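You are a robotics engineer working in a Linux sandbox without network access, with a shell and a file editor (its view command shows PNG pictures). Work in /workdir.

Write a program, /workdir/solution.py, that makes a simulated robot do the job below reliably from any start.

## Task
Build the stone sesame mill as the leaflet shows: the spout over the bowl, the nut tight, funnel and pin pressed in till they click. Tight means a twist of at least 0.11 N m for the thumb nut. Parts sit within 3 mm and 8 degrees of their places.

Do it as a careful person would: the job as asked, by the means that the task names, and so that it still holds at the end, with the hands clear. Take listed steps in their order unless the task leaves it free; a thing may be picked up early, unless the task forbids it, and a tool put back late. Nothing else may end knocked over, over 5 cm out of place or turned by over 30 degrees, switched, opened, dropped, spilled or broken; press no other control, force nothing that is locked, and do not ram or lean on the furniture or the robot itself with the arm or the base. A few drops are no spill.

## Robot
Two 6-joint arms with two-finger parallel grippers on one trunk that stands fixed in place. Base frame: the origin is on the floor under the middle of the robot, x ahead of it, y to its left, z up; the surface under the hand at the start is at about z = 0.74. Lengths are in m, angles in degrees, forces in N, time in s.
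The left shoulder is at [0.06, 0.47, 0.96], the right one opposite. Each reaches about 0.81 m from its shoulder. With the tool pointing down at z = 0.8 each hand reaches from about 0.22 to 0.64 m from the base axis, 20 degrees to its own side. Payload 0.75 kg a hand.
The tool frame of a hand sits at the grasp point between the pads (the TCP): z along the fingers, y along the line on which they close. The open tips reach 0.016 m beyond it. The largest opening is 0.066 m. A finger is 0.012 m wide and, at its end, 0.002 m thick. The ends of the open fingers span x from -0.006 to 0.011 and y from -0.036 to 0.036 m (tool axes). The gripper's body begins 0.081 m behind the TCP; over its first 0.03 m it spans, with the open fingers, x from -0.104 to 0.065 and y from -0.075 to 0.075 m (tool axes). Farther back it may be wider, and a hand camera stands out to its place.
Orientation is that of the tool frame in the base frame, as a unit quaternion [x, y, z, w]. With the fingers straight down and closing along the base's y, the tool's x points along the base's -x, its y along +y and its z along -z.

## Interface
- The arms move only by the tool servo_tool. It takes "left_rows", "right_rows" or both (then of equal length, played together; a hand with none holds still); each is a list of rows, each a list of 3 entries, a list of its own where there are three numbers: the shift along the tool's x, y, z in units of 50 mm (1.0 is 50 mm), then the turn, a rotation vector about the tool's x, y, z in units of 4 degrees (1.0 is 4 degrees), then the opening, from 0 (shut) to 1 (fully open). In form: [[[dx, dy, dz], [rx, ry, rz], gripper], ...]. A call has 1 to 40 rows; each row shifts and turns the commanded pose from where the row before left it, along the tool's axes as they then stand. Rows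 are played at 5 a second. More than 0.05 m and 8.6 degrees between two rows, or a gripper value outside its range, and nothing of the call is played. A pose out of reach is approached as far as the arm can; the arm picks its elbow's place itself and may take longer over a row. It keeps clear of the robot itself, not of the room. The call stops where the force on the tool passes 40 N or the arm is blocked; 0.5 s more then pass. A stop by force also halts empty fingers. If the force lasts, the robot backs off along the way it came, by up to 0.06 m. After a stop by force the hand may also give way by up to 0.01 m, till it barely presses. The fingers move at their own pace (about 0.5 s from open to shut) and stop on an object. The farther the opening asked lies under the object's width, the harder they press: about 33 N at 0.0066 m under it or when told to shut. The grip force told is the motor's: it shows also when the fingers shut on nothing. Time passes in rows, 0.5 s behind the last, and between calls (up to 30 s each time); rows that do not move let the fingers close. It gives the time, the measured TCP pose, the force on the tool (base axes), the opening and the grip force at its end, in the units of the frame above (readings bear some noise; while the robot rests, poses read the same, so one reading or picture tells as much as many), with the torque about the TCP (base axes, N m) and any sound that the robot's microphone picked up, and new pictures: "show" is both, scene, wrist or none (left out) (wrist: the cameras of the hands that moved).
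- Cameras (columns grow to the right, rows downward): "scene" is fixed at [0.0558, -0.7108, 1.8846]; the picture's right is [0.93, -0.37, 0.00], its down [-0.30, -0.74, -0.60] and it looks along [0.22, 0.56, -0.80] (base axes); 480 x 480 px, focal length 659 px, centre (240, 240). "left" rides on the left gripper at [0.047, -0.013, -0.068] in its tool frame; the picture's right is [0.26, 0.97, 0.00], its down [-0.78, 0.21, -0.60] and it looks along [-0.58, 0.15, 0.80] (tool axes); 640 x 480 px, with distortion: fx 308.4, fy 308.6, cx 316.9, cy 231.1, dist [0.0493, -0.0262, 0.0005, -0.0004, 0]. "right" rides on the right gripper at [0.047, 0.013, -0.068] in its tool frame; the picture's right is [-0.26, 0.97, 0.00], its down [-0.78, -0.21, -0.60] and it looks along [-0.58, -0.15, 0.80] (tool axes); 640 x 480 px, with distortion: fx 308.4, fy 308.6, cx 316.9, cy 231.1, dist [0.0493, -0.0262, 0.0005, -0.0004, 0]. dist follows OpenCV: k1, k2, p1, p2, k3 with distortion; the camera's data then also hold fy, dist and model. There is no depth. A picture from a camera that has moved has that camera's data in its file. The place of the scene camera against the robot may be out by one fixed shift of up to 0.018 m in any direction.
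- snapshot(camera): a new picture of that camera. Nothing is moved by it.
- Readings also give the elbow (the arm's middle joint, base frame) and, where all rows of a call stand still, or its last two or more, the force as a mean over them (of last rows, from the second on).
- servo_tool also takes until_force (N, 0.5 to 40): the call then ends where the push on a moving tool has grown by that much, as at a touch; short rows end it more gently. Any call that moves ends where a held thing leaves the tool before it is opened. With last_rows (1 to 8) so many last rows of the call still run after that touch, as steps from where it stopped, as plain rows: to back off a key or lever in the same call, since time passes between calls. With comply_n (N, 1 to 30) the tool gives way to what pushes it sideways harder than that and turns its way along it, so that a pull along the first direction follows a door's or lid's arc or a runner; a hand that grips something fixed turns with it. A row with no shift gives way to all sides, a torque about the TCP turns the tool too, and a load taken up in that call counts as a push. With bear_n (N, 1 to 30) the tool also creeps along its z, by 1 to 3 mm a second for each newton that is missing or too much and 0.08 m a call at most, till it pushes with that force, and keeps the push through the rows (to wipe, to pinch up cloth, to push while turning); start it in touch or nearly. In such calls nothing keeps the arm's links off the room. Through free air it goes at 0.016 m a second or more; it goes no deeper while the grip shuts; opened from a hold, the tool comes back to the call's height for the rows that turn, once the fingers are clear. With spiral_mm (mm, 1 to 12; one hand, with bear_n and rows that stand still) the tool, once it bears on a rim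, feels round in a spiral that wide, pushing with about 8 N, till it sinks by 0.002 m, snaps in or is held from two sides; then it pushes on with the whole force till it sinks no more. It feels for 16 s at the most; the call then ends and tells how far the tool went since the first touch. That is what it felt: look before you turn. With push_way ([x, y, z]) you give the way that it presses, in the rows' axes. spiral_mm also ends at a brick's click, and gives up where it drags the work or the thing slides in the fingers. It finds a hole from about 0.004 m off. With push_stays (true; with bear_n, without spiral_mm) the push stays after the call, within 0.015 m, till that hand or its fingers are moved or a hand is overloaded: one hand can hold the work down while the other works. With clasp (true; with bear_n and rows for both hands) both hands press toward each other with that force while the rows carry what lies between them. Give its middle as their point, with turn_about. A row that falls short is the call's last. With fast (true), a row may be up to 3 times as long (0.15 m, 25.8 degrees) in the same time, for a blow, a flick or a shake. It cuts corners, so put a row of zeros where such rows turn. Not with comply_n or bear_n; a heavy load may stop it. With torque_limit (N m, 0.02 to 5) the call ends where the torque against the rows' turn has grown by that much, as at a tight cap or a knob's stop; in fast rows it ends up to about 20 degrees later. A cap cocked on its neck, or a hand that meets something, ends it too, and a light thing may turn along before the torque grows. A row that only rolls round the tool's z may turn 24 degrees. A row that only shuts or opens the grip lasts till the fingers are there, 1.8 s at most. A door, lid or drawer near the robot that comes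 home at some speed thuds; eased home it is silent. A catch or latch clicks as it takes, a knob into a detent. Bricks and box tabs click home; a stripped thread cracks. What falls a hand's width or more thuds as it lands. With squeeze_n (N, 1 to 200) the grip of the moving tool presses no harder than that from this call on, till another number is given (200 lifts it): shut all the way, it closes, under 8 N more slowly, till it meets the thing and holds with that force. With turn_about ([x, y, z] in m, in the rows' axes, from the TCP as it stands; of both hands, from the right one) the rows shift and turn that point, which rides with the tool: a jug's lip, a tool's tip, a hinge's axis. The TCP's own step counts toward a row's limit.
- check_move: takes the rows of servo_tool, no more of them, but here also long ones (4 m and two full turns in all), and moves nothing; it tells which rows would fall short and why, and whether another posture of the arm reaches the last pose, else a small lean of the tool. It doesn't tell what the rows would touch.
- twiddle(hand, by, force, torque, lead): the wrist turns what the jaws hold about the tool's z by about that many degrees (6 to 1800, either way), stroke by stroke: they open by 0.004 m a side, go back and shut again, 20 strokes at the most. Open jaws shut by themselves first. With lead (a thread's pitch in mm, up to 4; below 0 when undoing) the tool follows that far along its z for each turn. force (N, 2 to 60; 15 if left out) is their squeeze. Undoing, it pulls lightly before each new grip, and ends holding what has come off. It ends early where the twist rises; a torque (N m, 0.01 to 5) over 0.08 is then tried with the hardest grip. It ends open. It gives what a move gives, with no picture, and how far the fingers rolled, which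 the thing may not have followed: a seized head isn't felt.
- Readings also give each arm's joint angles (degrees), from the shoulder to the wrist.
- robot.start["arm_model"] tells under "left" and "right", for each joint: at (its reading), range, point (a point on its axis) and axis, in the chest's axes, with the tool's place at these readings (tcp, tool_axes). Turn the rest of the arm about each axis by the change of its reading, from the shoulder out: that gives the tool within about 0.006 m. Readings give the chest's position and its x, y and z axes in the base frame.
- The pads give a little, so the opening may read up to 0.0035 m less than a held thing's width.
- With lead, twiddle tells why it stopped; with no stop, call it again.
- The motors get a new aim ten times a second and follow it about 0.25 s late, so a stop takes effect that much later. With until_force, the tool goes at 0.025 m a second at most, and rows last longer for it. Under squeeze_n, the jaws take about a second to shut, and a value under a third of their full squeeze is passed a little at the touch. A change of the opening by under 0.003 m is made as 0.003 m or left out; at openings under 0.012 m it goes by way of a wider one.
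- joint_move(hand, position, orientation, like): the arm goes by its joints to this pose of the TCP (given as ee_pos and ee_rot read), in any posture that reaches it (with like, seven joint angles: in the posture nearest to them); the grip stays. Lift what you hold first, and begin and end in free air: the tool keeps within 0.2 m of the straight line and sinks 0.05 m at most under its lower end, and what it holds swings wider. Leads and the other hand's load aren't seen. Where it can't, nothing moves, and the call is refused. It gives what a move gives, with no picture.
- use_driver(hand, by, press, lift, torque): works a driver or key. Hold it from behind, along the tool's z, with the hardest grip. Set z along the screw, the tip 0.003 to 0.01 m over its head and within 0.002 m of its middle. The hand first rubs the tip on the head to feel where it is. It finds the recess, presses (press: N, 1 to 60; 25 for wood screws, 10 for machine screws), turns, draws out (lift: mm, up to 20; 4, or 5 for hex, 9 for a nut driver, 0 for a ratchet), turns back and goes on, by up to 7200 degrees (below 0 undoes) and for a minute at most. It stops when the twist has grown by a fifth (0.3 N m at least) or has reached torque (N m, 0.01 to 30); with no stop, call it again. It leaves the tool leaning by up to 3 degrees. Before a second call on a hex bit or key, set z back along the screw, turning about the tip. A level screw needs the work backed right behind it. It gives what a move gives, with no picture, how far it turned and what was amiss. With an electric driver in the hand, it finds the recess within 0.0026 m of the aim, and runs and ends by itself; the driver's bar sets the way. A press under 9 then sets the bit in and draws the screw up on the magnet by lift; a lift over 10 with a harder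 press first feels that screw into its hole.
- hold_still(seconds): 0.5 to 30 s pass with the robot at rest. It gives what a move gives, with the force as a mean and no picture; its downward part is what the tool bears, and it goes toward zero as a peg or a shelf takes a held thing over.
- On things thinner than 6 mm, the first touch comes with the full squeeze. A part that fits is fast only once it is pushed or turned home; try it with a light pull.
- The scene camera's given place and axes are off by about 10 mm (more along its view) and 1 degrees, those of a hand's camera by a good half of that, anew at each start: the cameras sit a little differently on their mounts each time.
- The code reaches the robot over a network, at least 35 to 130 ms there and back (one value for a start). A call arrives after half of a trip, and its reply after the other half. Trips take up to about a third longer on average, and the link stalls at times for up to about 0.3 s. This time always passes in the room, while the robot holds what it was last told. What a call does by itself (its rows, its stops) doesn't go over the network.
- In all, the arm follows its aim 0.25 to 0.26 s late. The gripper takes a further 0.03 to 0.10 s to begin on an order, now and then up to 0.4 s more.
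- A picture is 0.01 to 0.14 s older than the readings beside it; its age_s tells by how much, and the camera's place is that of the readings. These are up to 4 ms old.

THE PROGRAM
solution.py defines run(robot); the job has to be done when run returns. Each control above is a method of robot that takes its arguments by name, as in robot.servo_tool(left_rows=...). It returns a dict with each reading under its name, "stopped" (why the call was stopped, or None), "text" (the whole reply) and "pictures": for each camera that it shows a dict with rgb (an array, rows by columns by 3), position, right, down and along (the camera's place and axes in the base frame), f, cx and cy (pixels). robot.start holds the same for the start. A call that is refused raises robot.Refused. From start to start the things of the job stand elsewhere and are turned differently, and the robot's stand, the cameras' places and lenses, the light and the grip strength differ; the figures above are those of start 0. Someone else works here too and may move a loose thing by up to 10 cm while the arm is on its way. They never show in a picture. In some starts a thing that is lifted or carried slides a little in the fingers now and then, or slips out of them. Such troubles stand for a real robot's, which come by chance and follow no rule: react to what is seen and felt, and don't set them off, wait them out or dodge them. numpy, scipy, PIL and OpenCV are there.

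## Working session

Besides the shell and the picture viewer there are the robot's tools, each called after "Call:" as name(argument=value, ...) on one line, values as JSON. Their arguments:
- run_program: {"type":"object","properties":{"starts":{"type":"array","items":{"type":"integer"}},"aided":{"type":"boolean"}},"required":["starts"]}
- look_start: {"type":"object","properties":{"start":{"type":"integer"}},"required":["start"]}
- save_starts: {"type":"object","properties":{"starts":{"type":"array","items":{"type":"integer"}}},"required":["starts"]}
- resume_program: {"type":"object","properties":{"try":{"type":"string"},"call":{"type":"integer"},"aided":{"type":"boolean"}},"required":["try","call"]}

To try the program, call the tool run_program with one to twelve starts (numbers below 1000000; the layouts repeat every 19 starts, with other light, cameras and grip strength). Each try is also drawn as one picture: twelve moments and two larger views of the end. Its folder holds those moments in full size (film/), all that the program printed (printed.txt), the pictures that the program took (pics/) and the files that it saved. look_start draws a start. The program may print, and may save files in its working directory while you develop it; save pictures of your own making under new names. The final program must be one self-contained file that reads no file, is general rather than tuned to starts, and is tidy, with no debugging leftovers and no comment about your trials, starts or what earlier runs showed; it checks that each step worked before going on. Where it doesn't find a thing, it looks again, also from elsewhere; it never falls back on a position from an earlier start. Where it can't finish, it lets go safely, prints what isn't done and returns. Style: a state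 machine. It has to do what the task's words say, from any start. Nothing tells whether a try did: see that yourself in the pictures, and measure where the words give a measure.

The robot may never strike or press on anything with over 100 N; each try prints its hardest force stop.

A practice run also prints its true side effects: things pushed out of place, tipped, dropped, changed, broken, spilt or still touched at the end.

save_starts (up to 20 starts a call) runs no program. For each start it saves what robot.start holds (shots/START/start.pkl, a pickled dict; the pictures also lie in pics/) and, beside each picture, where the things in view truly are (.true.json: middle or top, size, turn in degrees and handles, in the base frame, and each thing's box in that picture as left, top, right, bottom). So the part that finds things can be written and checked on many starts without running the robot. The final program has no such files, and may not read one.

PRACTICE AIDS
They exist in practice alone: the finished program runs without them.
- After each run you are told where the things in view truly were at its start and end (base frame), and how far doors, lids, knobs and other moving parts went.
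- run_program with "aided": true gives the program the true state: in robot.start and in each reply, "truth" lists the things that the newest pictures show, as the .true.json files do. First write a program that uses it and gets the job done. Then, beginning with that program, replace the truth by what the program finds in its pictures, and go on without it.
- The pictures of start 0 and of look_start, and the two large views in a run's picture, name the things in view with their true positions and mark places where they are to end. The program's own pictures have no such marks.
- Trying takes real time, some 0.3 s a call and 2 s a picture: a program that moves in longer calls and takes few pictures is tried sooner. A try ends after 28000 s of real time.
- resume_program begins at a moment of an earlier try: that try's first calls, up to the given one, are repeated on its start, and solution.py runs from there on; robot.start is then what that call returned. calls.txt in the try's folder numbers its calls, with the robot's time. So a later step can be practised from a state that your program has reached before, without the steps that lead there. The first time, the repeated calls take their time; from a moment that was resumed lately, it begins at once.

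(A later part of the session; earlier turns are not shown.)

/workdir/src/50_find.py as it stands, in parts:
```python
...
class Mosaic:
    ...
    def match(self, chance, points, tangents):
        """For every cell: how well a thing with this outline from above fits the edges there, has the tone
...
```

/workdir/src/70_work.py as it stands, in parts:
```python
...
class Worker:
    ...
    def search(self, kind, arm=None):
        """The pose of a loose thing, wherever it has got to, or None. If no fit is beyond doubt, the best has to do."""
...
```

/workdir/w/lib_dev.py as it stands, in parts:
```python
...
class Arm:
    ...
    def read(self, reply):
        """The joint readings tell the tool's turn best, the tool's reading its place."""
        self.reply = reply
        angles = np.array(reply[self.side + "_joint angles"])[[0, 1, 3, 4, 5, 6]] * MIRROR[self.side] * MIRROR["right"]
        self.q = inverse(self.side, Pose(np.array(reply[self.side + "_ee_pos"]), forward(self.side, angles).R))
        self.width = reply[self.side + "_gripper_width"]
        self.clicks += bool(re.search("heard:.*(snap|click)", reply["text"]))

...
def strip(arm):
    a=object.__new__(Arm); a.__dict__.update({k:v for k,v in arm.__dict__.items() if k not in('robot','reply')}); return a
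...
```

```bash
cd /workdir; cat w/pm.py; cat src/20_arm.py; ls runs/049_start157/ runs/049_start157/ck | head -120
```

```text
from PIL import Image
import glob,sys
r,lo,hi=sys.argv[1],int(sys.argv[2]),int(sys.argv[3])
fs=[f for f in sorted(glob.glob(f'runs/{r}/pics/*.png')) if lo<=int(f.split('/')[-1].split('_')[0])<=hi]
print([f.split('/')[-1][:-4] for f in fs]); C=3 if len(fs)<=6 else 4; w,h=(640,480) if C==3 else (480,360)
W=Image.new('RGB',(w*C,h*((len(fs)+C-1)//C)))
for k,f in enumerate(fs): W.paste(Image.open(f).resize((w,h)),(k%C*w,k//C*h))
W.save('w/t0.png')
# ---------------------------------------------------------------- one arm

FULL_OPENING, LINK_RADIUS = 0.066, 0.042
CAMERA_PLACE = {"left": np.array([0.0475, -0.0126, -0.0678]), "right": np.array([0.0475, 0.0126, -0.0678])}
MIRROR = {"left": np.ones(6), "right": np.array([-1, 1, 1, -1, 1, -1])}
WRIST = np.array([0, 0, 0, 1, 1, 1])
STIFFNESS = np.array([43.0, 265.0, 227.0, 42.0, 37.0, 10.4])  # N m per radian
FRICTION = np.array([0.13, 0.65, 0.28, 0.12, 0.12, 0.10])  # how far a joint trails its aim


def camera_axes(picture):
    axes = np.array([picture["right"], picture["down"], picture["along"]]).T
    return Rotation.from_matrix(axes).as_matrix()


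class Arm:
    """Moves one arm in true coordinates, making up for its soft joints and their friction.

    `errors` holds six joint offsets, the camera's shift (mm) and turn on its mount, and the shoulder's
    shift (mm). `q` is the joint vector read and `goal` the one wanted; `aim` is the one commanded,
    which lies beyond it by the `sag` learnt so far and by the friction on each joint's `way`.
    """

    def __init__(self, robot, side):
        self.robot, self.side = robot, side
        self.errors, self.sag, self.way = np.zeros(15), np.zeros(6), np.zeros(6)
        self.opening, self.load, self.clicks, self.adrift, self.cast = FULL_OPENING, 0.0, 0, True, None
        self.read(robot.start)
        self.aim = self.goal = self.q
        picture, tool = robot.start["pictures"][side], forward(side, self.q)
        self.mount = Pose(CAMERA_PLACE[side], tool.R.T @ camera_axes(picture))
        self.picture_shift = picture["position"] - tool.place(self.mount.p)

    def read(self, reply):
        """The joint readings tell the tool's turn best, the tool's reading its place."""
        self.reply = reply
        angles = np.array(reply[self.side + "_joint angles"])[[0, 1, 3, 4, 5, 6]] * MIRROR[self.side] * MIRROR["right"]
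        self.q = inverse(self.side, Pose(np.array(reply[self.side + "_ee_pos"]), forward(self.side, angles).R))
        self.width = reply[self.side + "_gripper_width"]
        self.clicks += bool(re.search("heard:.*(snap|click)", reply["text"]))

    def tool_at(self, q, errors=None):
        errors = self.errors if errors is None else errors
        return forward(self.side, q + errors[:6]).moved(errors[12:] * MM)

    def links_at(self, postures):
        """Points along the middle of the wrist and the forearm, for each of a stack of postures."""
        tools, (waist, lift, bend) = self.tool_at(postures), postures.T[:3]
        forearms, steps = (about_z(waist) @ about_y(lift + bend))[:, None, :, 2], np.arange(0, 0.16, 0.025)[:, None]
        from_wrist = np.concatenate([steps[1:4] * tools.axis[:, None], -steps * forearms], 1)
        return (tools.p - HAND * tools.axis)[:, None] + from_wrist

    def camera_mount(self, errors=None):
        errors = self.errors if errors is None else errors
        return Pose(self.mount.p + errors[6:9] * MM, turn(errors[9:12]) @ self.mount.R)

    def joints_for(self, pose):
        return inverse(self.side, pose.moved(-self.errors[12:] * MM)) - self.errors[:6]

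    @property
    def pose(self):
        return self.tool_at(self.q)

    @property
    def lag(self):
        """How far the tool is from where it is wanted."""
        return self.pose.p - self.tool_at(self.goal).p

    def snapshot(self):
        return View(self, self.robot.snapshot(camera=self.side)["pictures"][self.side])

    def between(self, start, end):
        """Joint vectors on the straight way in joint space, close enough together to be rows."""
        for count in itertools.count(1):
            postures = np.linspace(start, end, count + 1)
            if row_shares(forward(self.side, postures)).max() < 1:
                return list(postures[1:])

    def send(self, aims, **options):
        poses = [forward(self.side, q) for q in [self.aim] + aims]
        steps = [a.inverse() @ b for a, b in zip(poses, poses[1:])]
        rows = [[(s.p / 0.05).tolist(), (turn_of(s.R) / 4).tolist(), self.opening / FULL_OPENING] for s in steps]
        self.read(self.robot.servo_tool(**{self.side + "_rows": rows}, **options))
        self.aim = self.q if self.reply["stopped"] else aims[-1]

    def play(self, aims, **options):
        """Sends joint aims as rows. Where they lead out of reach, the arm goes back the way it came."""
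        aims = [q for start, end in zip([self.aim] + aims, aims) for q in self.between(start, end)]
        for first in range(0, len(aims), 40):
            start, batch = self.aim, aims[first:first + 40]
            self.send(batch, **options)
            reason = self.reply["stopped"]
            if not reason and "out of reach" in self.reply["text"]:
                reason = "out of reach"
                self.send(batch[-2::-1] + [start])
            if reason:
                self.goal, self.adrift = self.q, True
                self.learn(1.0)
                raise Stopped(f"the {self.side} arm was stopped: {reason}")

    def give(self, q, push=0.0, twist=0.0):
        """How far the joints yield as the tool bears its load, pushes down (N) and twists about the vertical (N m)."""
        return np.degrees(jacobian(self.side, q) @ [0, 0, self.load - push, 0, 0, twist] / STIFFNESS)

    def follow(self, postures, rest=1, push=0.0, twist=0.0, **options):
        """Leads the joints through the postures, then rests for some rows."""
        aims, last = [], self.goal
        for q in postures:
            moving = np.abs(q - last) > 0.035
            self.way, last = np.where(moving, np.sign(q - last), self.way), np.where(moving, q, last)
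            aims.append(q + self.sag + self.way * FRICTION + self.give(q, push, twist))
        self.goal = postures[-1]
        self.play(aims + aims[-1:] * rest, **options)

    def learn(self, share=0.8):
        """Takes a share of what the joints miss their goal by as sag; only true in free air."""
        self.sag += share * (self.aim - self.q - self.way * FRICTION - self.give(self.goal) - self.sag)

    def glide(self, pose, step=0.008, **options):
        """Moves the tool on a straight line."""
        start = self.tool_at(self.goal)
        count = int(max(np.linalg.norm(pose.p - start.p) / step, np.linalg.norm(turn_of(pose.R @ start.R.T)) / 4)) + 1
        self.follow([self.joints_for(start.toward(pose, (k + 1) / count)) for k in range(count)], **options)

    def relax(self, pose):
        """Aims at a pose close to the present one without reversing the joints' friction."""
        self.goal = self.joints_for(pose)
        self.follow([self.goal])

    def come_down(self, pose, tolerance):
        """Lowers the tool to a pose in free air. Joints at rest stick, so the aim is corrected on the way."""
        sag = self.sag.copy()
        for attempt in range(4):
            if attempt:
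                self.glide(pose.moved(0.026 * UP), rest=0)
            for height in (0.014, 0.0):
                self.glide(pose.moved(height * UP), step=0.004)
                self.learn(0.55)
                st(self, 'down %.0f' % (height * 1e3))  # DEV
            aside, under = np.hypot(*self.lag[:2]), abs(self.lag[2])
            if aside < tolerance * (1 + attempt / 4) and under < (1.5 + attempt / 2 + self.load) * MM:
                return
            if attempt and aside > 6.5 * MM:
                self.sag = sag
                raise Trouble(f"something keeps the {self.side} hand from its aim")

    def grip(self, opening, squeeze=200.0):
        self.opening = float(np.clip(opening, 0.0, FULL_OPENING))
        self.play([self.aim] * 4, squeeze_n=squeeze)

    def anchor(self):
        """Makes the commanded pose known again after a stop has changed it."""
        pose, self.adrift = forward(self.side, self.aim), False
        with suppress(self.robot.Refused):
            self.read(self.robot.joint_move(hand=self.side, position=pose.p.tolist(),
                                            orientation=Rotation.from_matrix(pose.R).as_quat().tolist()))
            self.sag = np.zeros(6)


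runs/049_start157/:
calls.txt
ck
film
film.png
log.txt
pics
printed.txt
solution.py
survey.pkl
v.pkl

runs/049_start157/ck:
1005_CHOOSE_funnel.pkl
1046_CHOOSE_funnel.pkl
1046_RECOVER_funnel.pkl
1097_CHOOSE_funnel.pkl
1138_CHOOSE_funnel.pkl
1138_RECOVER_funnel.pkl
114_ENTER_catch.pkl
1189_CHOOSE_funnel.pkl
1230_CHOOSE_funnel.pkl
1230_FINISH_funnel.pkl
1230_RECOVER_funnel.pkl
132_CHOOSE_catch.pkl
136_PLAN_furrowed.pkl
153_ENTER_furrowed.pkl
168_CHOOSE_furrowed.pkl
172_PLAN_runner.pkl
189_ENTER_runner.pkl
219_CHOOSE_runner.pkl
224_PLAN_brass.pkl
229_PLAN_brass.pkl
246_ENTER_brass.pkl
264_CHOOSE_brass.pkl
269_PLAN_thumb.pkl
286_ENTER_thumb.pkl
301_TIGHTEN_thumb.pkl
512_CHOOSE_thumb.pkl
517_PLAN_funnel.pkl
522_PLAN_funnel.pkl
53_CHOOSE_.pkl
540_ENTER_funnel.pkl
553_PRESS_funnel.pkl
571_CHOOSE_funnel.pkl
571_RECOVER_funnel.pkl
58_PLAN_bowl.pkl
621_CHOOSE_funnel.pkl
674_CHOOSE_funnel.pkl
674_RECOVER_funnel.pkl
725_CHOOSE_funnel.pkl
770_CHOOSE_funnel.pkl
770_RECOVER_funnel.pkl
78_ENTER_bowl.pkl
821_CHOOSE_funnel.pkl
862_CHOOSE_funnel.pkl
862_RECOVER_funnel.pkl
90_CHOOSE_bowl.pkl
913_CHOOSE_funnel.pkl
954_CHOOSE_funnel.pkl
954_RECOVER_funnel.pkl
97_PLAN_catch.pkl
```

```bash
cd /workdir; sed -n 552,600p runs/049_start157/calls.txt | cut -c1-220; python w/pm.py 049_start157 553 598
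```

```text
552 1086.6 s servo_tool
553 1088.7 s servo_tool
554 1093.9 s servo_tool
555 1094.0 s snapshot
556 1096.3 s servo_tool
557 1098.0 s servo_tool
558 1099.4 s servo_tool
559 1101.0 s servo_tool
560 1102.7 s servo_tool
561 1104.5 s servo_tool
562 1105.8 s servo_tool
563 1107.0 s servo_tool
564 1108.2 s servo_tool
565 1109.5 s servo_tool
566 1112.3 s servo_tool
567 1115.2 s servo_tool
568 1118.0 s servo_tool
569 1120.9 s servo_tool
570 1122.1 s servo_tool
571 1124.0 s servo_tool
572 1127.1 s servo_tool
573 1127.2 s snapshot
574 1131.7 s servo_tool
575 1131.8 s snapshot
576 1134.6 s servo_tool
577 1134.7 s snapshot
578 1141.8 s servo_tool
579 1142.1 s snapshot
580 1145.3 s servo_tool
581 1145.5 s snapshot
582 1147.9 s servo_tool
583 1148.1 s snapshot
584 1152.3 s servo_tool
585 1152.5 s snapshot
586 1155.3 s servo_tool
587 1155.5 s snapshot
588 1159.1 s servo_tool
589 1159.3 s snapshot
590 1163.7 s servo_tool
591 1168.3 s servo_tool
592 1168.4 s snapshot
593 1172.1 s servo_tool
594 1172.2 s snapshot
595 1174.8 s servo_tool
596 1175.0 s snapshot
597 1179.3 s servo_tool
598 1179.4 s snapshot
599 1181.8 s servo_tool
600 1182.0 s snapshot
['553_left', '559_left', '561_left', '562_scene', '565_right', '567_right', '570_left', '572_left', '574_left', '576_left', '578_right', '580_left', '584_left', '587_left', '590_left', '591_right']
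```

View /workdir/w/t0.png

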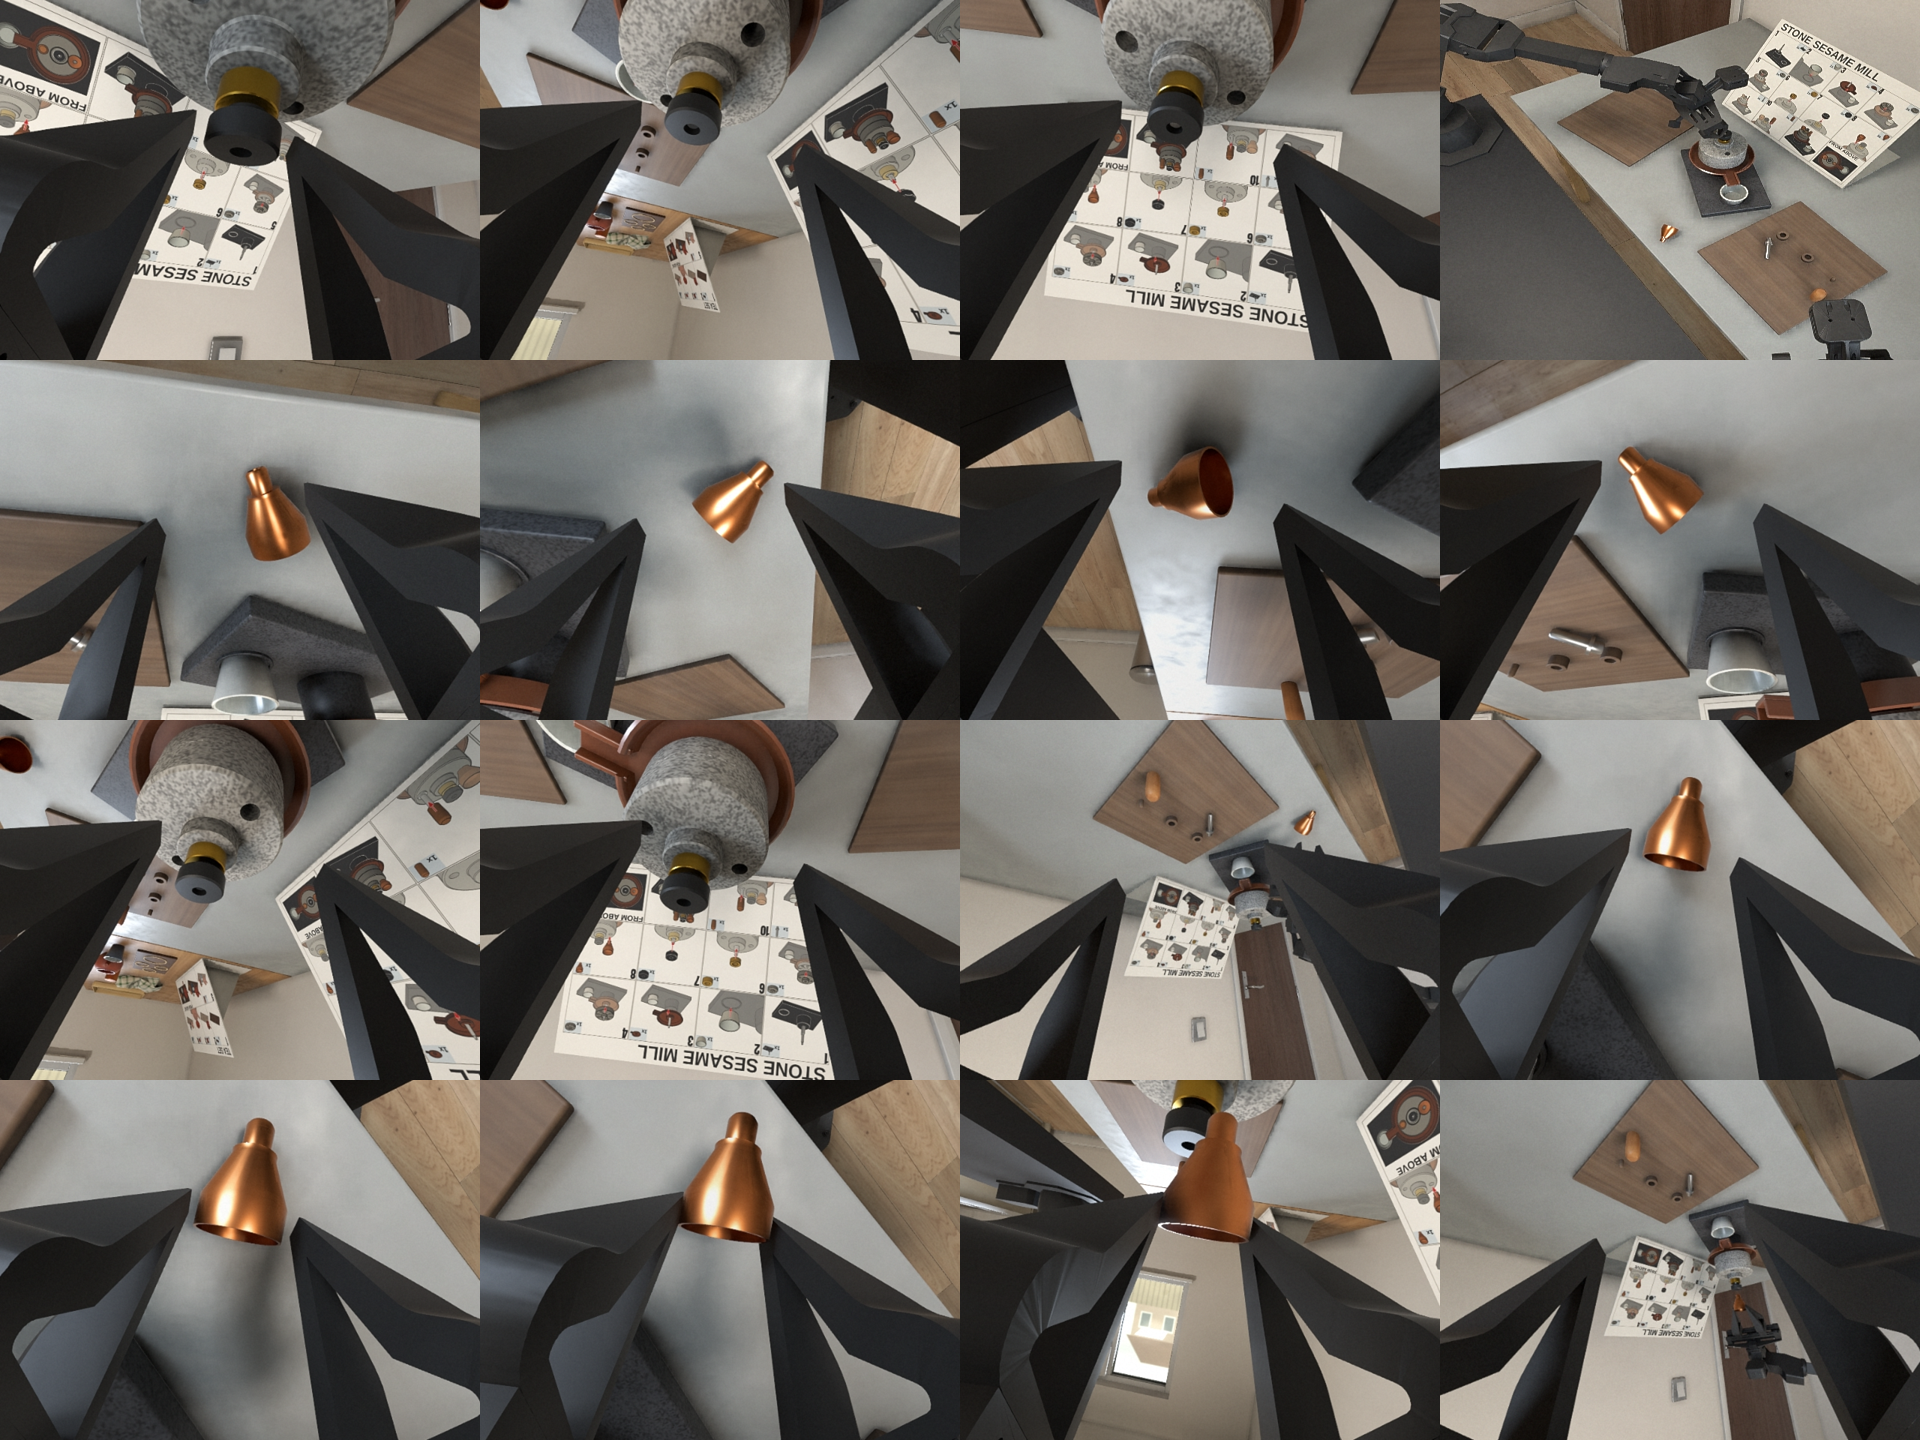

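```bash
cd /workdir; python w/pm.py 049_start157 600 665
```

```text
['606_left', '625_left', '627_left', '629_left', '631_left', '633_left', '635_left', '637_left', '639_left', '641_left', '645_right', '647_right', '649_right', '651_right', '653_right', '655_right', '657_right', '659_right', '661_right', '663_right', '665_right']
```

View /workdir/w/t0.png

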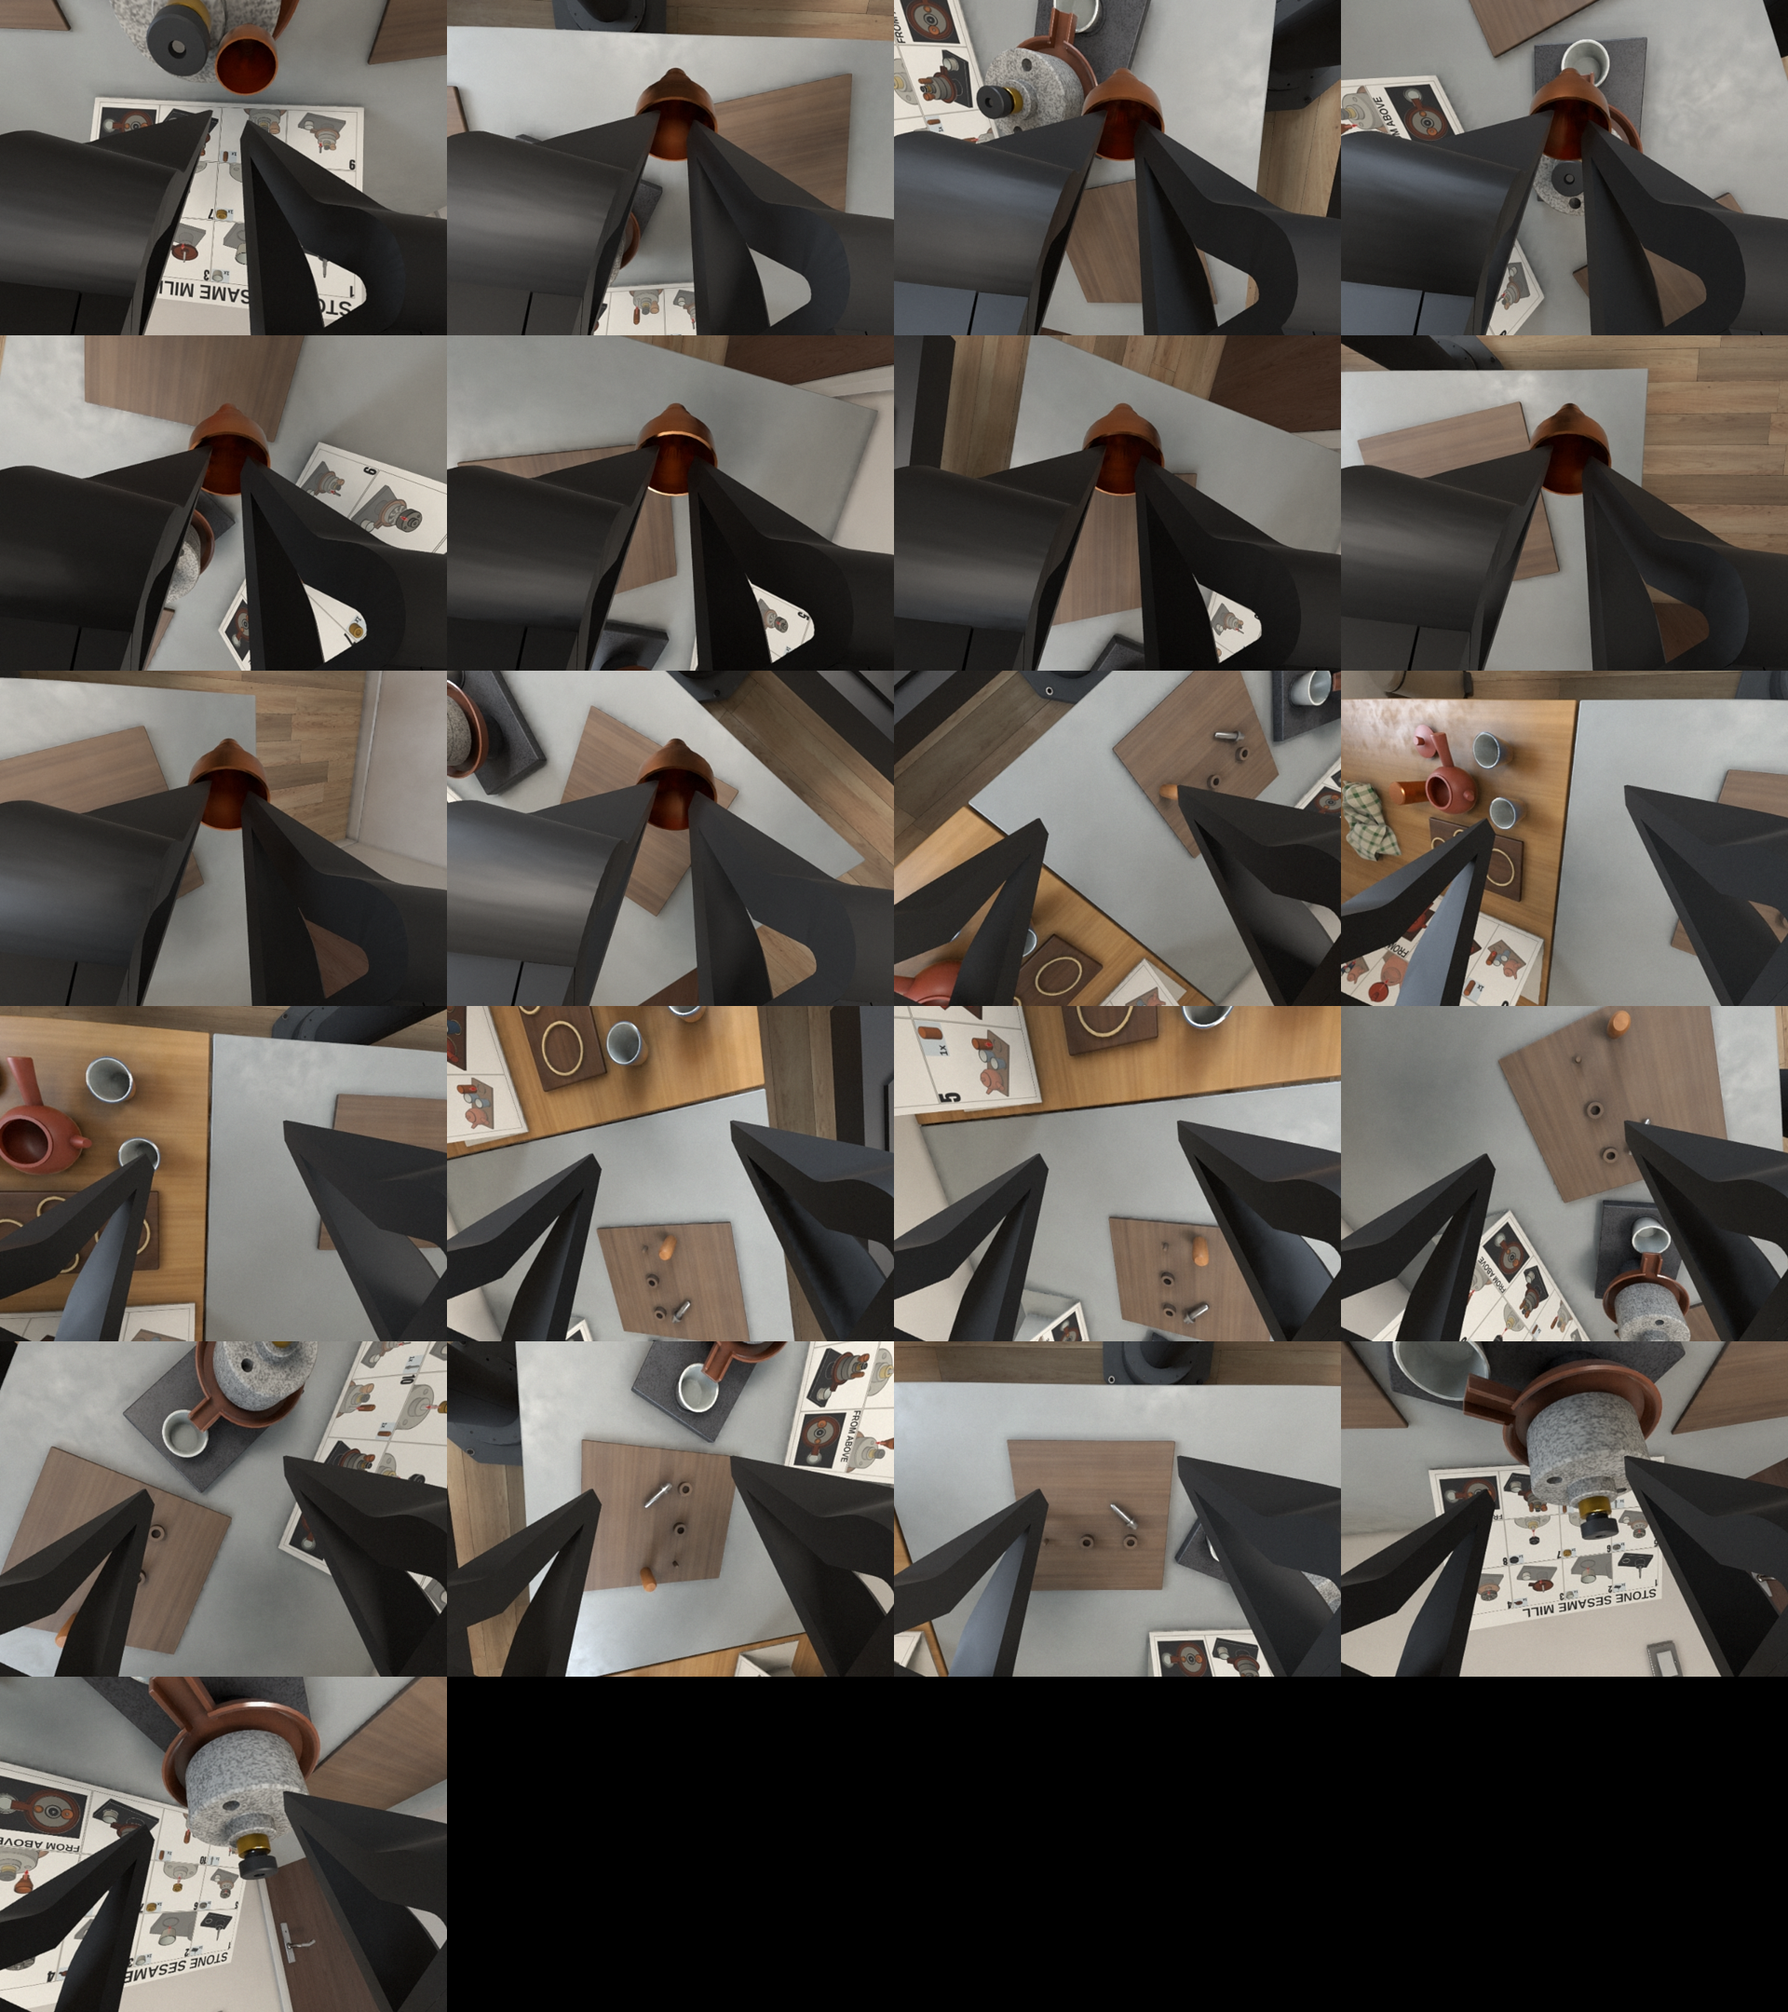

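```bash
cd /workdir; cat > w/pr.py <<'EOF'
import glob,re,sys,collections
kind=sys.argv[1]; cnt=collections.Counter()
for f in sorted(glob.glob('runs/0[34]*/log.txt')):
    if int(f[5:8])<33: continue
    L=open(f).read().split('\n')
    for i,l in enumerate(L):
        if l.startswith('PRESS '+kind):
            blk=[]
            for m in L[i+1:]:
                if re.match('[A-Z]+ ',m) and not m.startswith('TROUBLE'): break
                blk.append(m)
            ps=[m for m in blk if ' push ' in m]; pr=[m for m in blk if 'pressing' in m]
            if not ps: print(f,'no push',blk[-1][:80]); continue
            n=int(ps[-1].split()[1]); ok=not any('TROUBLE' in m for m in blk); cnt[n,ok]+=1
            g=lambda m,k:re.search(k+r' (\[.*?\])',m).group(1)
            if n>=int(sys.argv[2]) or not ok: print(f[5:-8],ok,pr[0].strip()[9:],'| push',n,'sunk',[float(m.split()[3]) for m in ps],'lag',g(ps[-1],'lag'),'F',g(ps[-1],'F'),'w',ps[-1].split()[-3])
print(sorted(cnt.items()))
EOF
python w/pr.py funnel 17
```

```text
034_start79 True left lean 0 [-49.  48.  50.   2.  80. 152.] | push 17 sunk [-4.2, 1.7, 3.0, 3.4, 4.3] lag [-1.   0.1 -0.6] F [11.1, -13.7, 13.5] w 14.3
runs/035_start84/log.txt no push TROUBLE the funnel isn't where it was
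035_start90 True left lean 20 [-42.  49.  50.   8.  64. -32.] | push 17 sunk [-2.3, 2.6, 3.9, 4.5, 4.6] lag [-2.   2.5 -0.2] F [15.6, -13.8, 15.1] w 13.9
042_start104 False left lean 10 [-46.  45.  55.   3.  71. -45.] | push 26 sunk [-0.6, 2.1, 5.0, 5.4, 5.6, 6.0, 6.3, 6.5] lag [-4.   3.  -0.5] F [4.1, -4.4, 23.8] w 13.2
049_start157 False left lean 20 [-38.  46.  55.   7.  61. -28.] | push 26 sunk [-0.8, 3.5, 5.5, 6.0, 6.5, 7.0, 7.2, 7.7] lag [-2.   2.4 -0.2] F [11.6, -10.1, 28.3] w 13.3
[((8, True), 2), ((11, True), 52), ((14, True), 17), ((17, True), 2), ((26, False), 2)]
```

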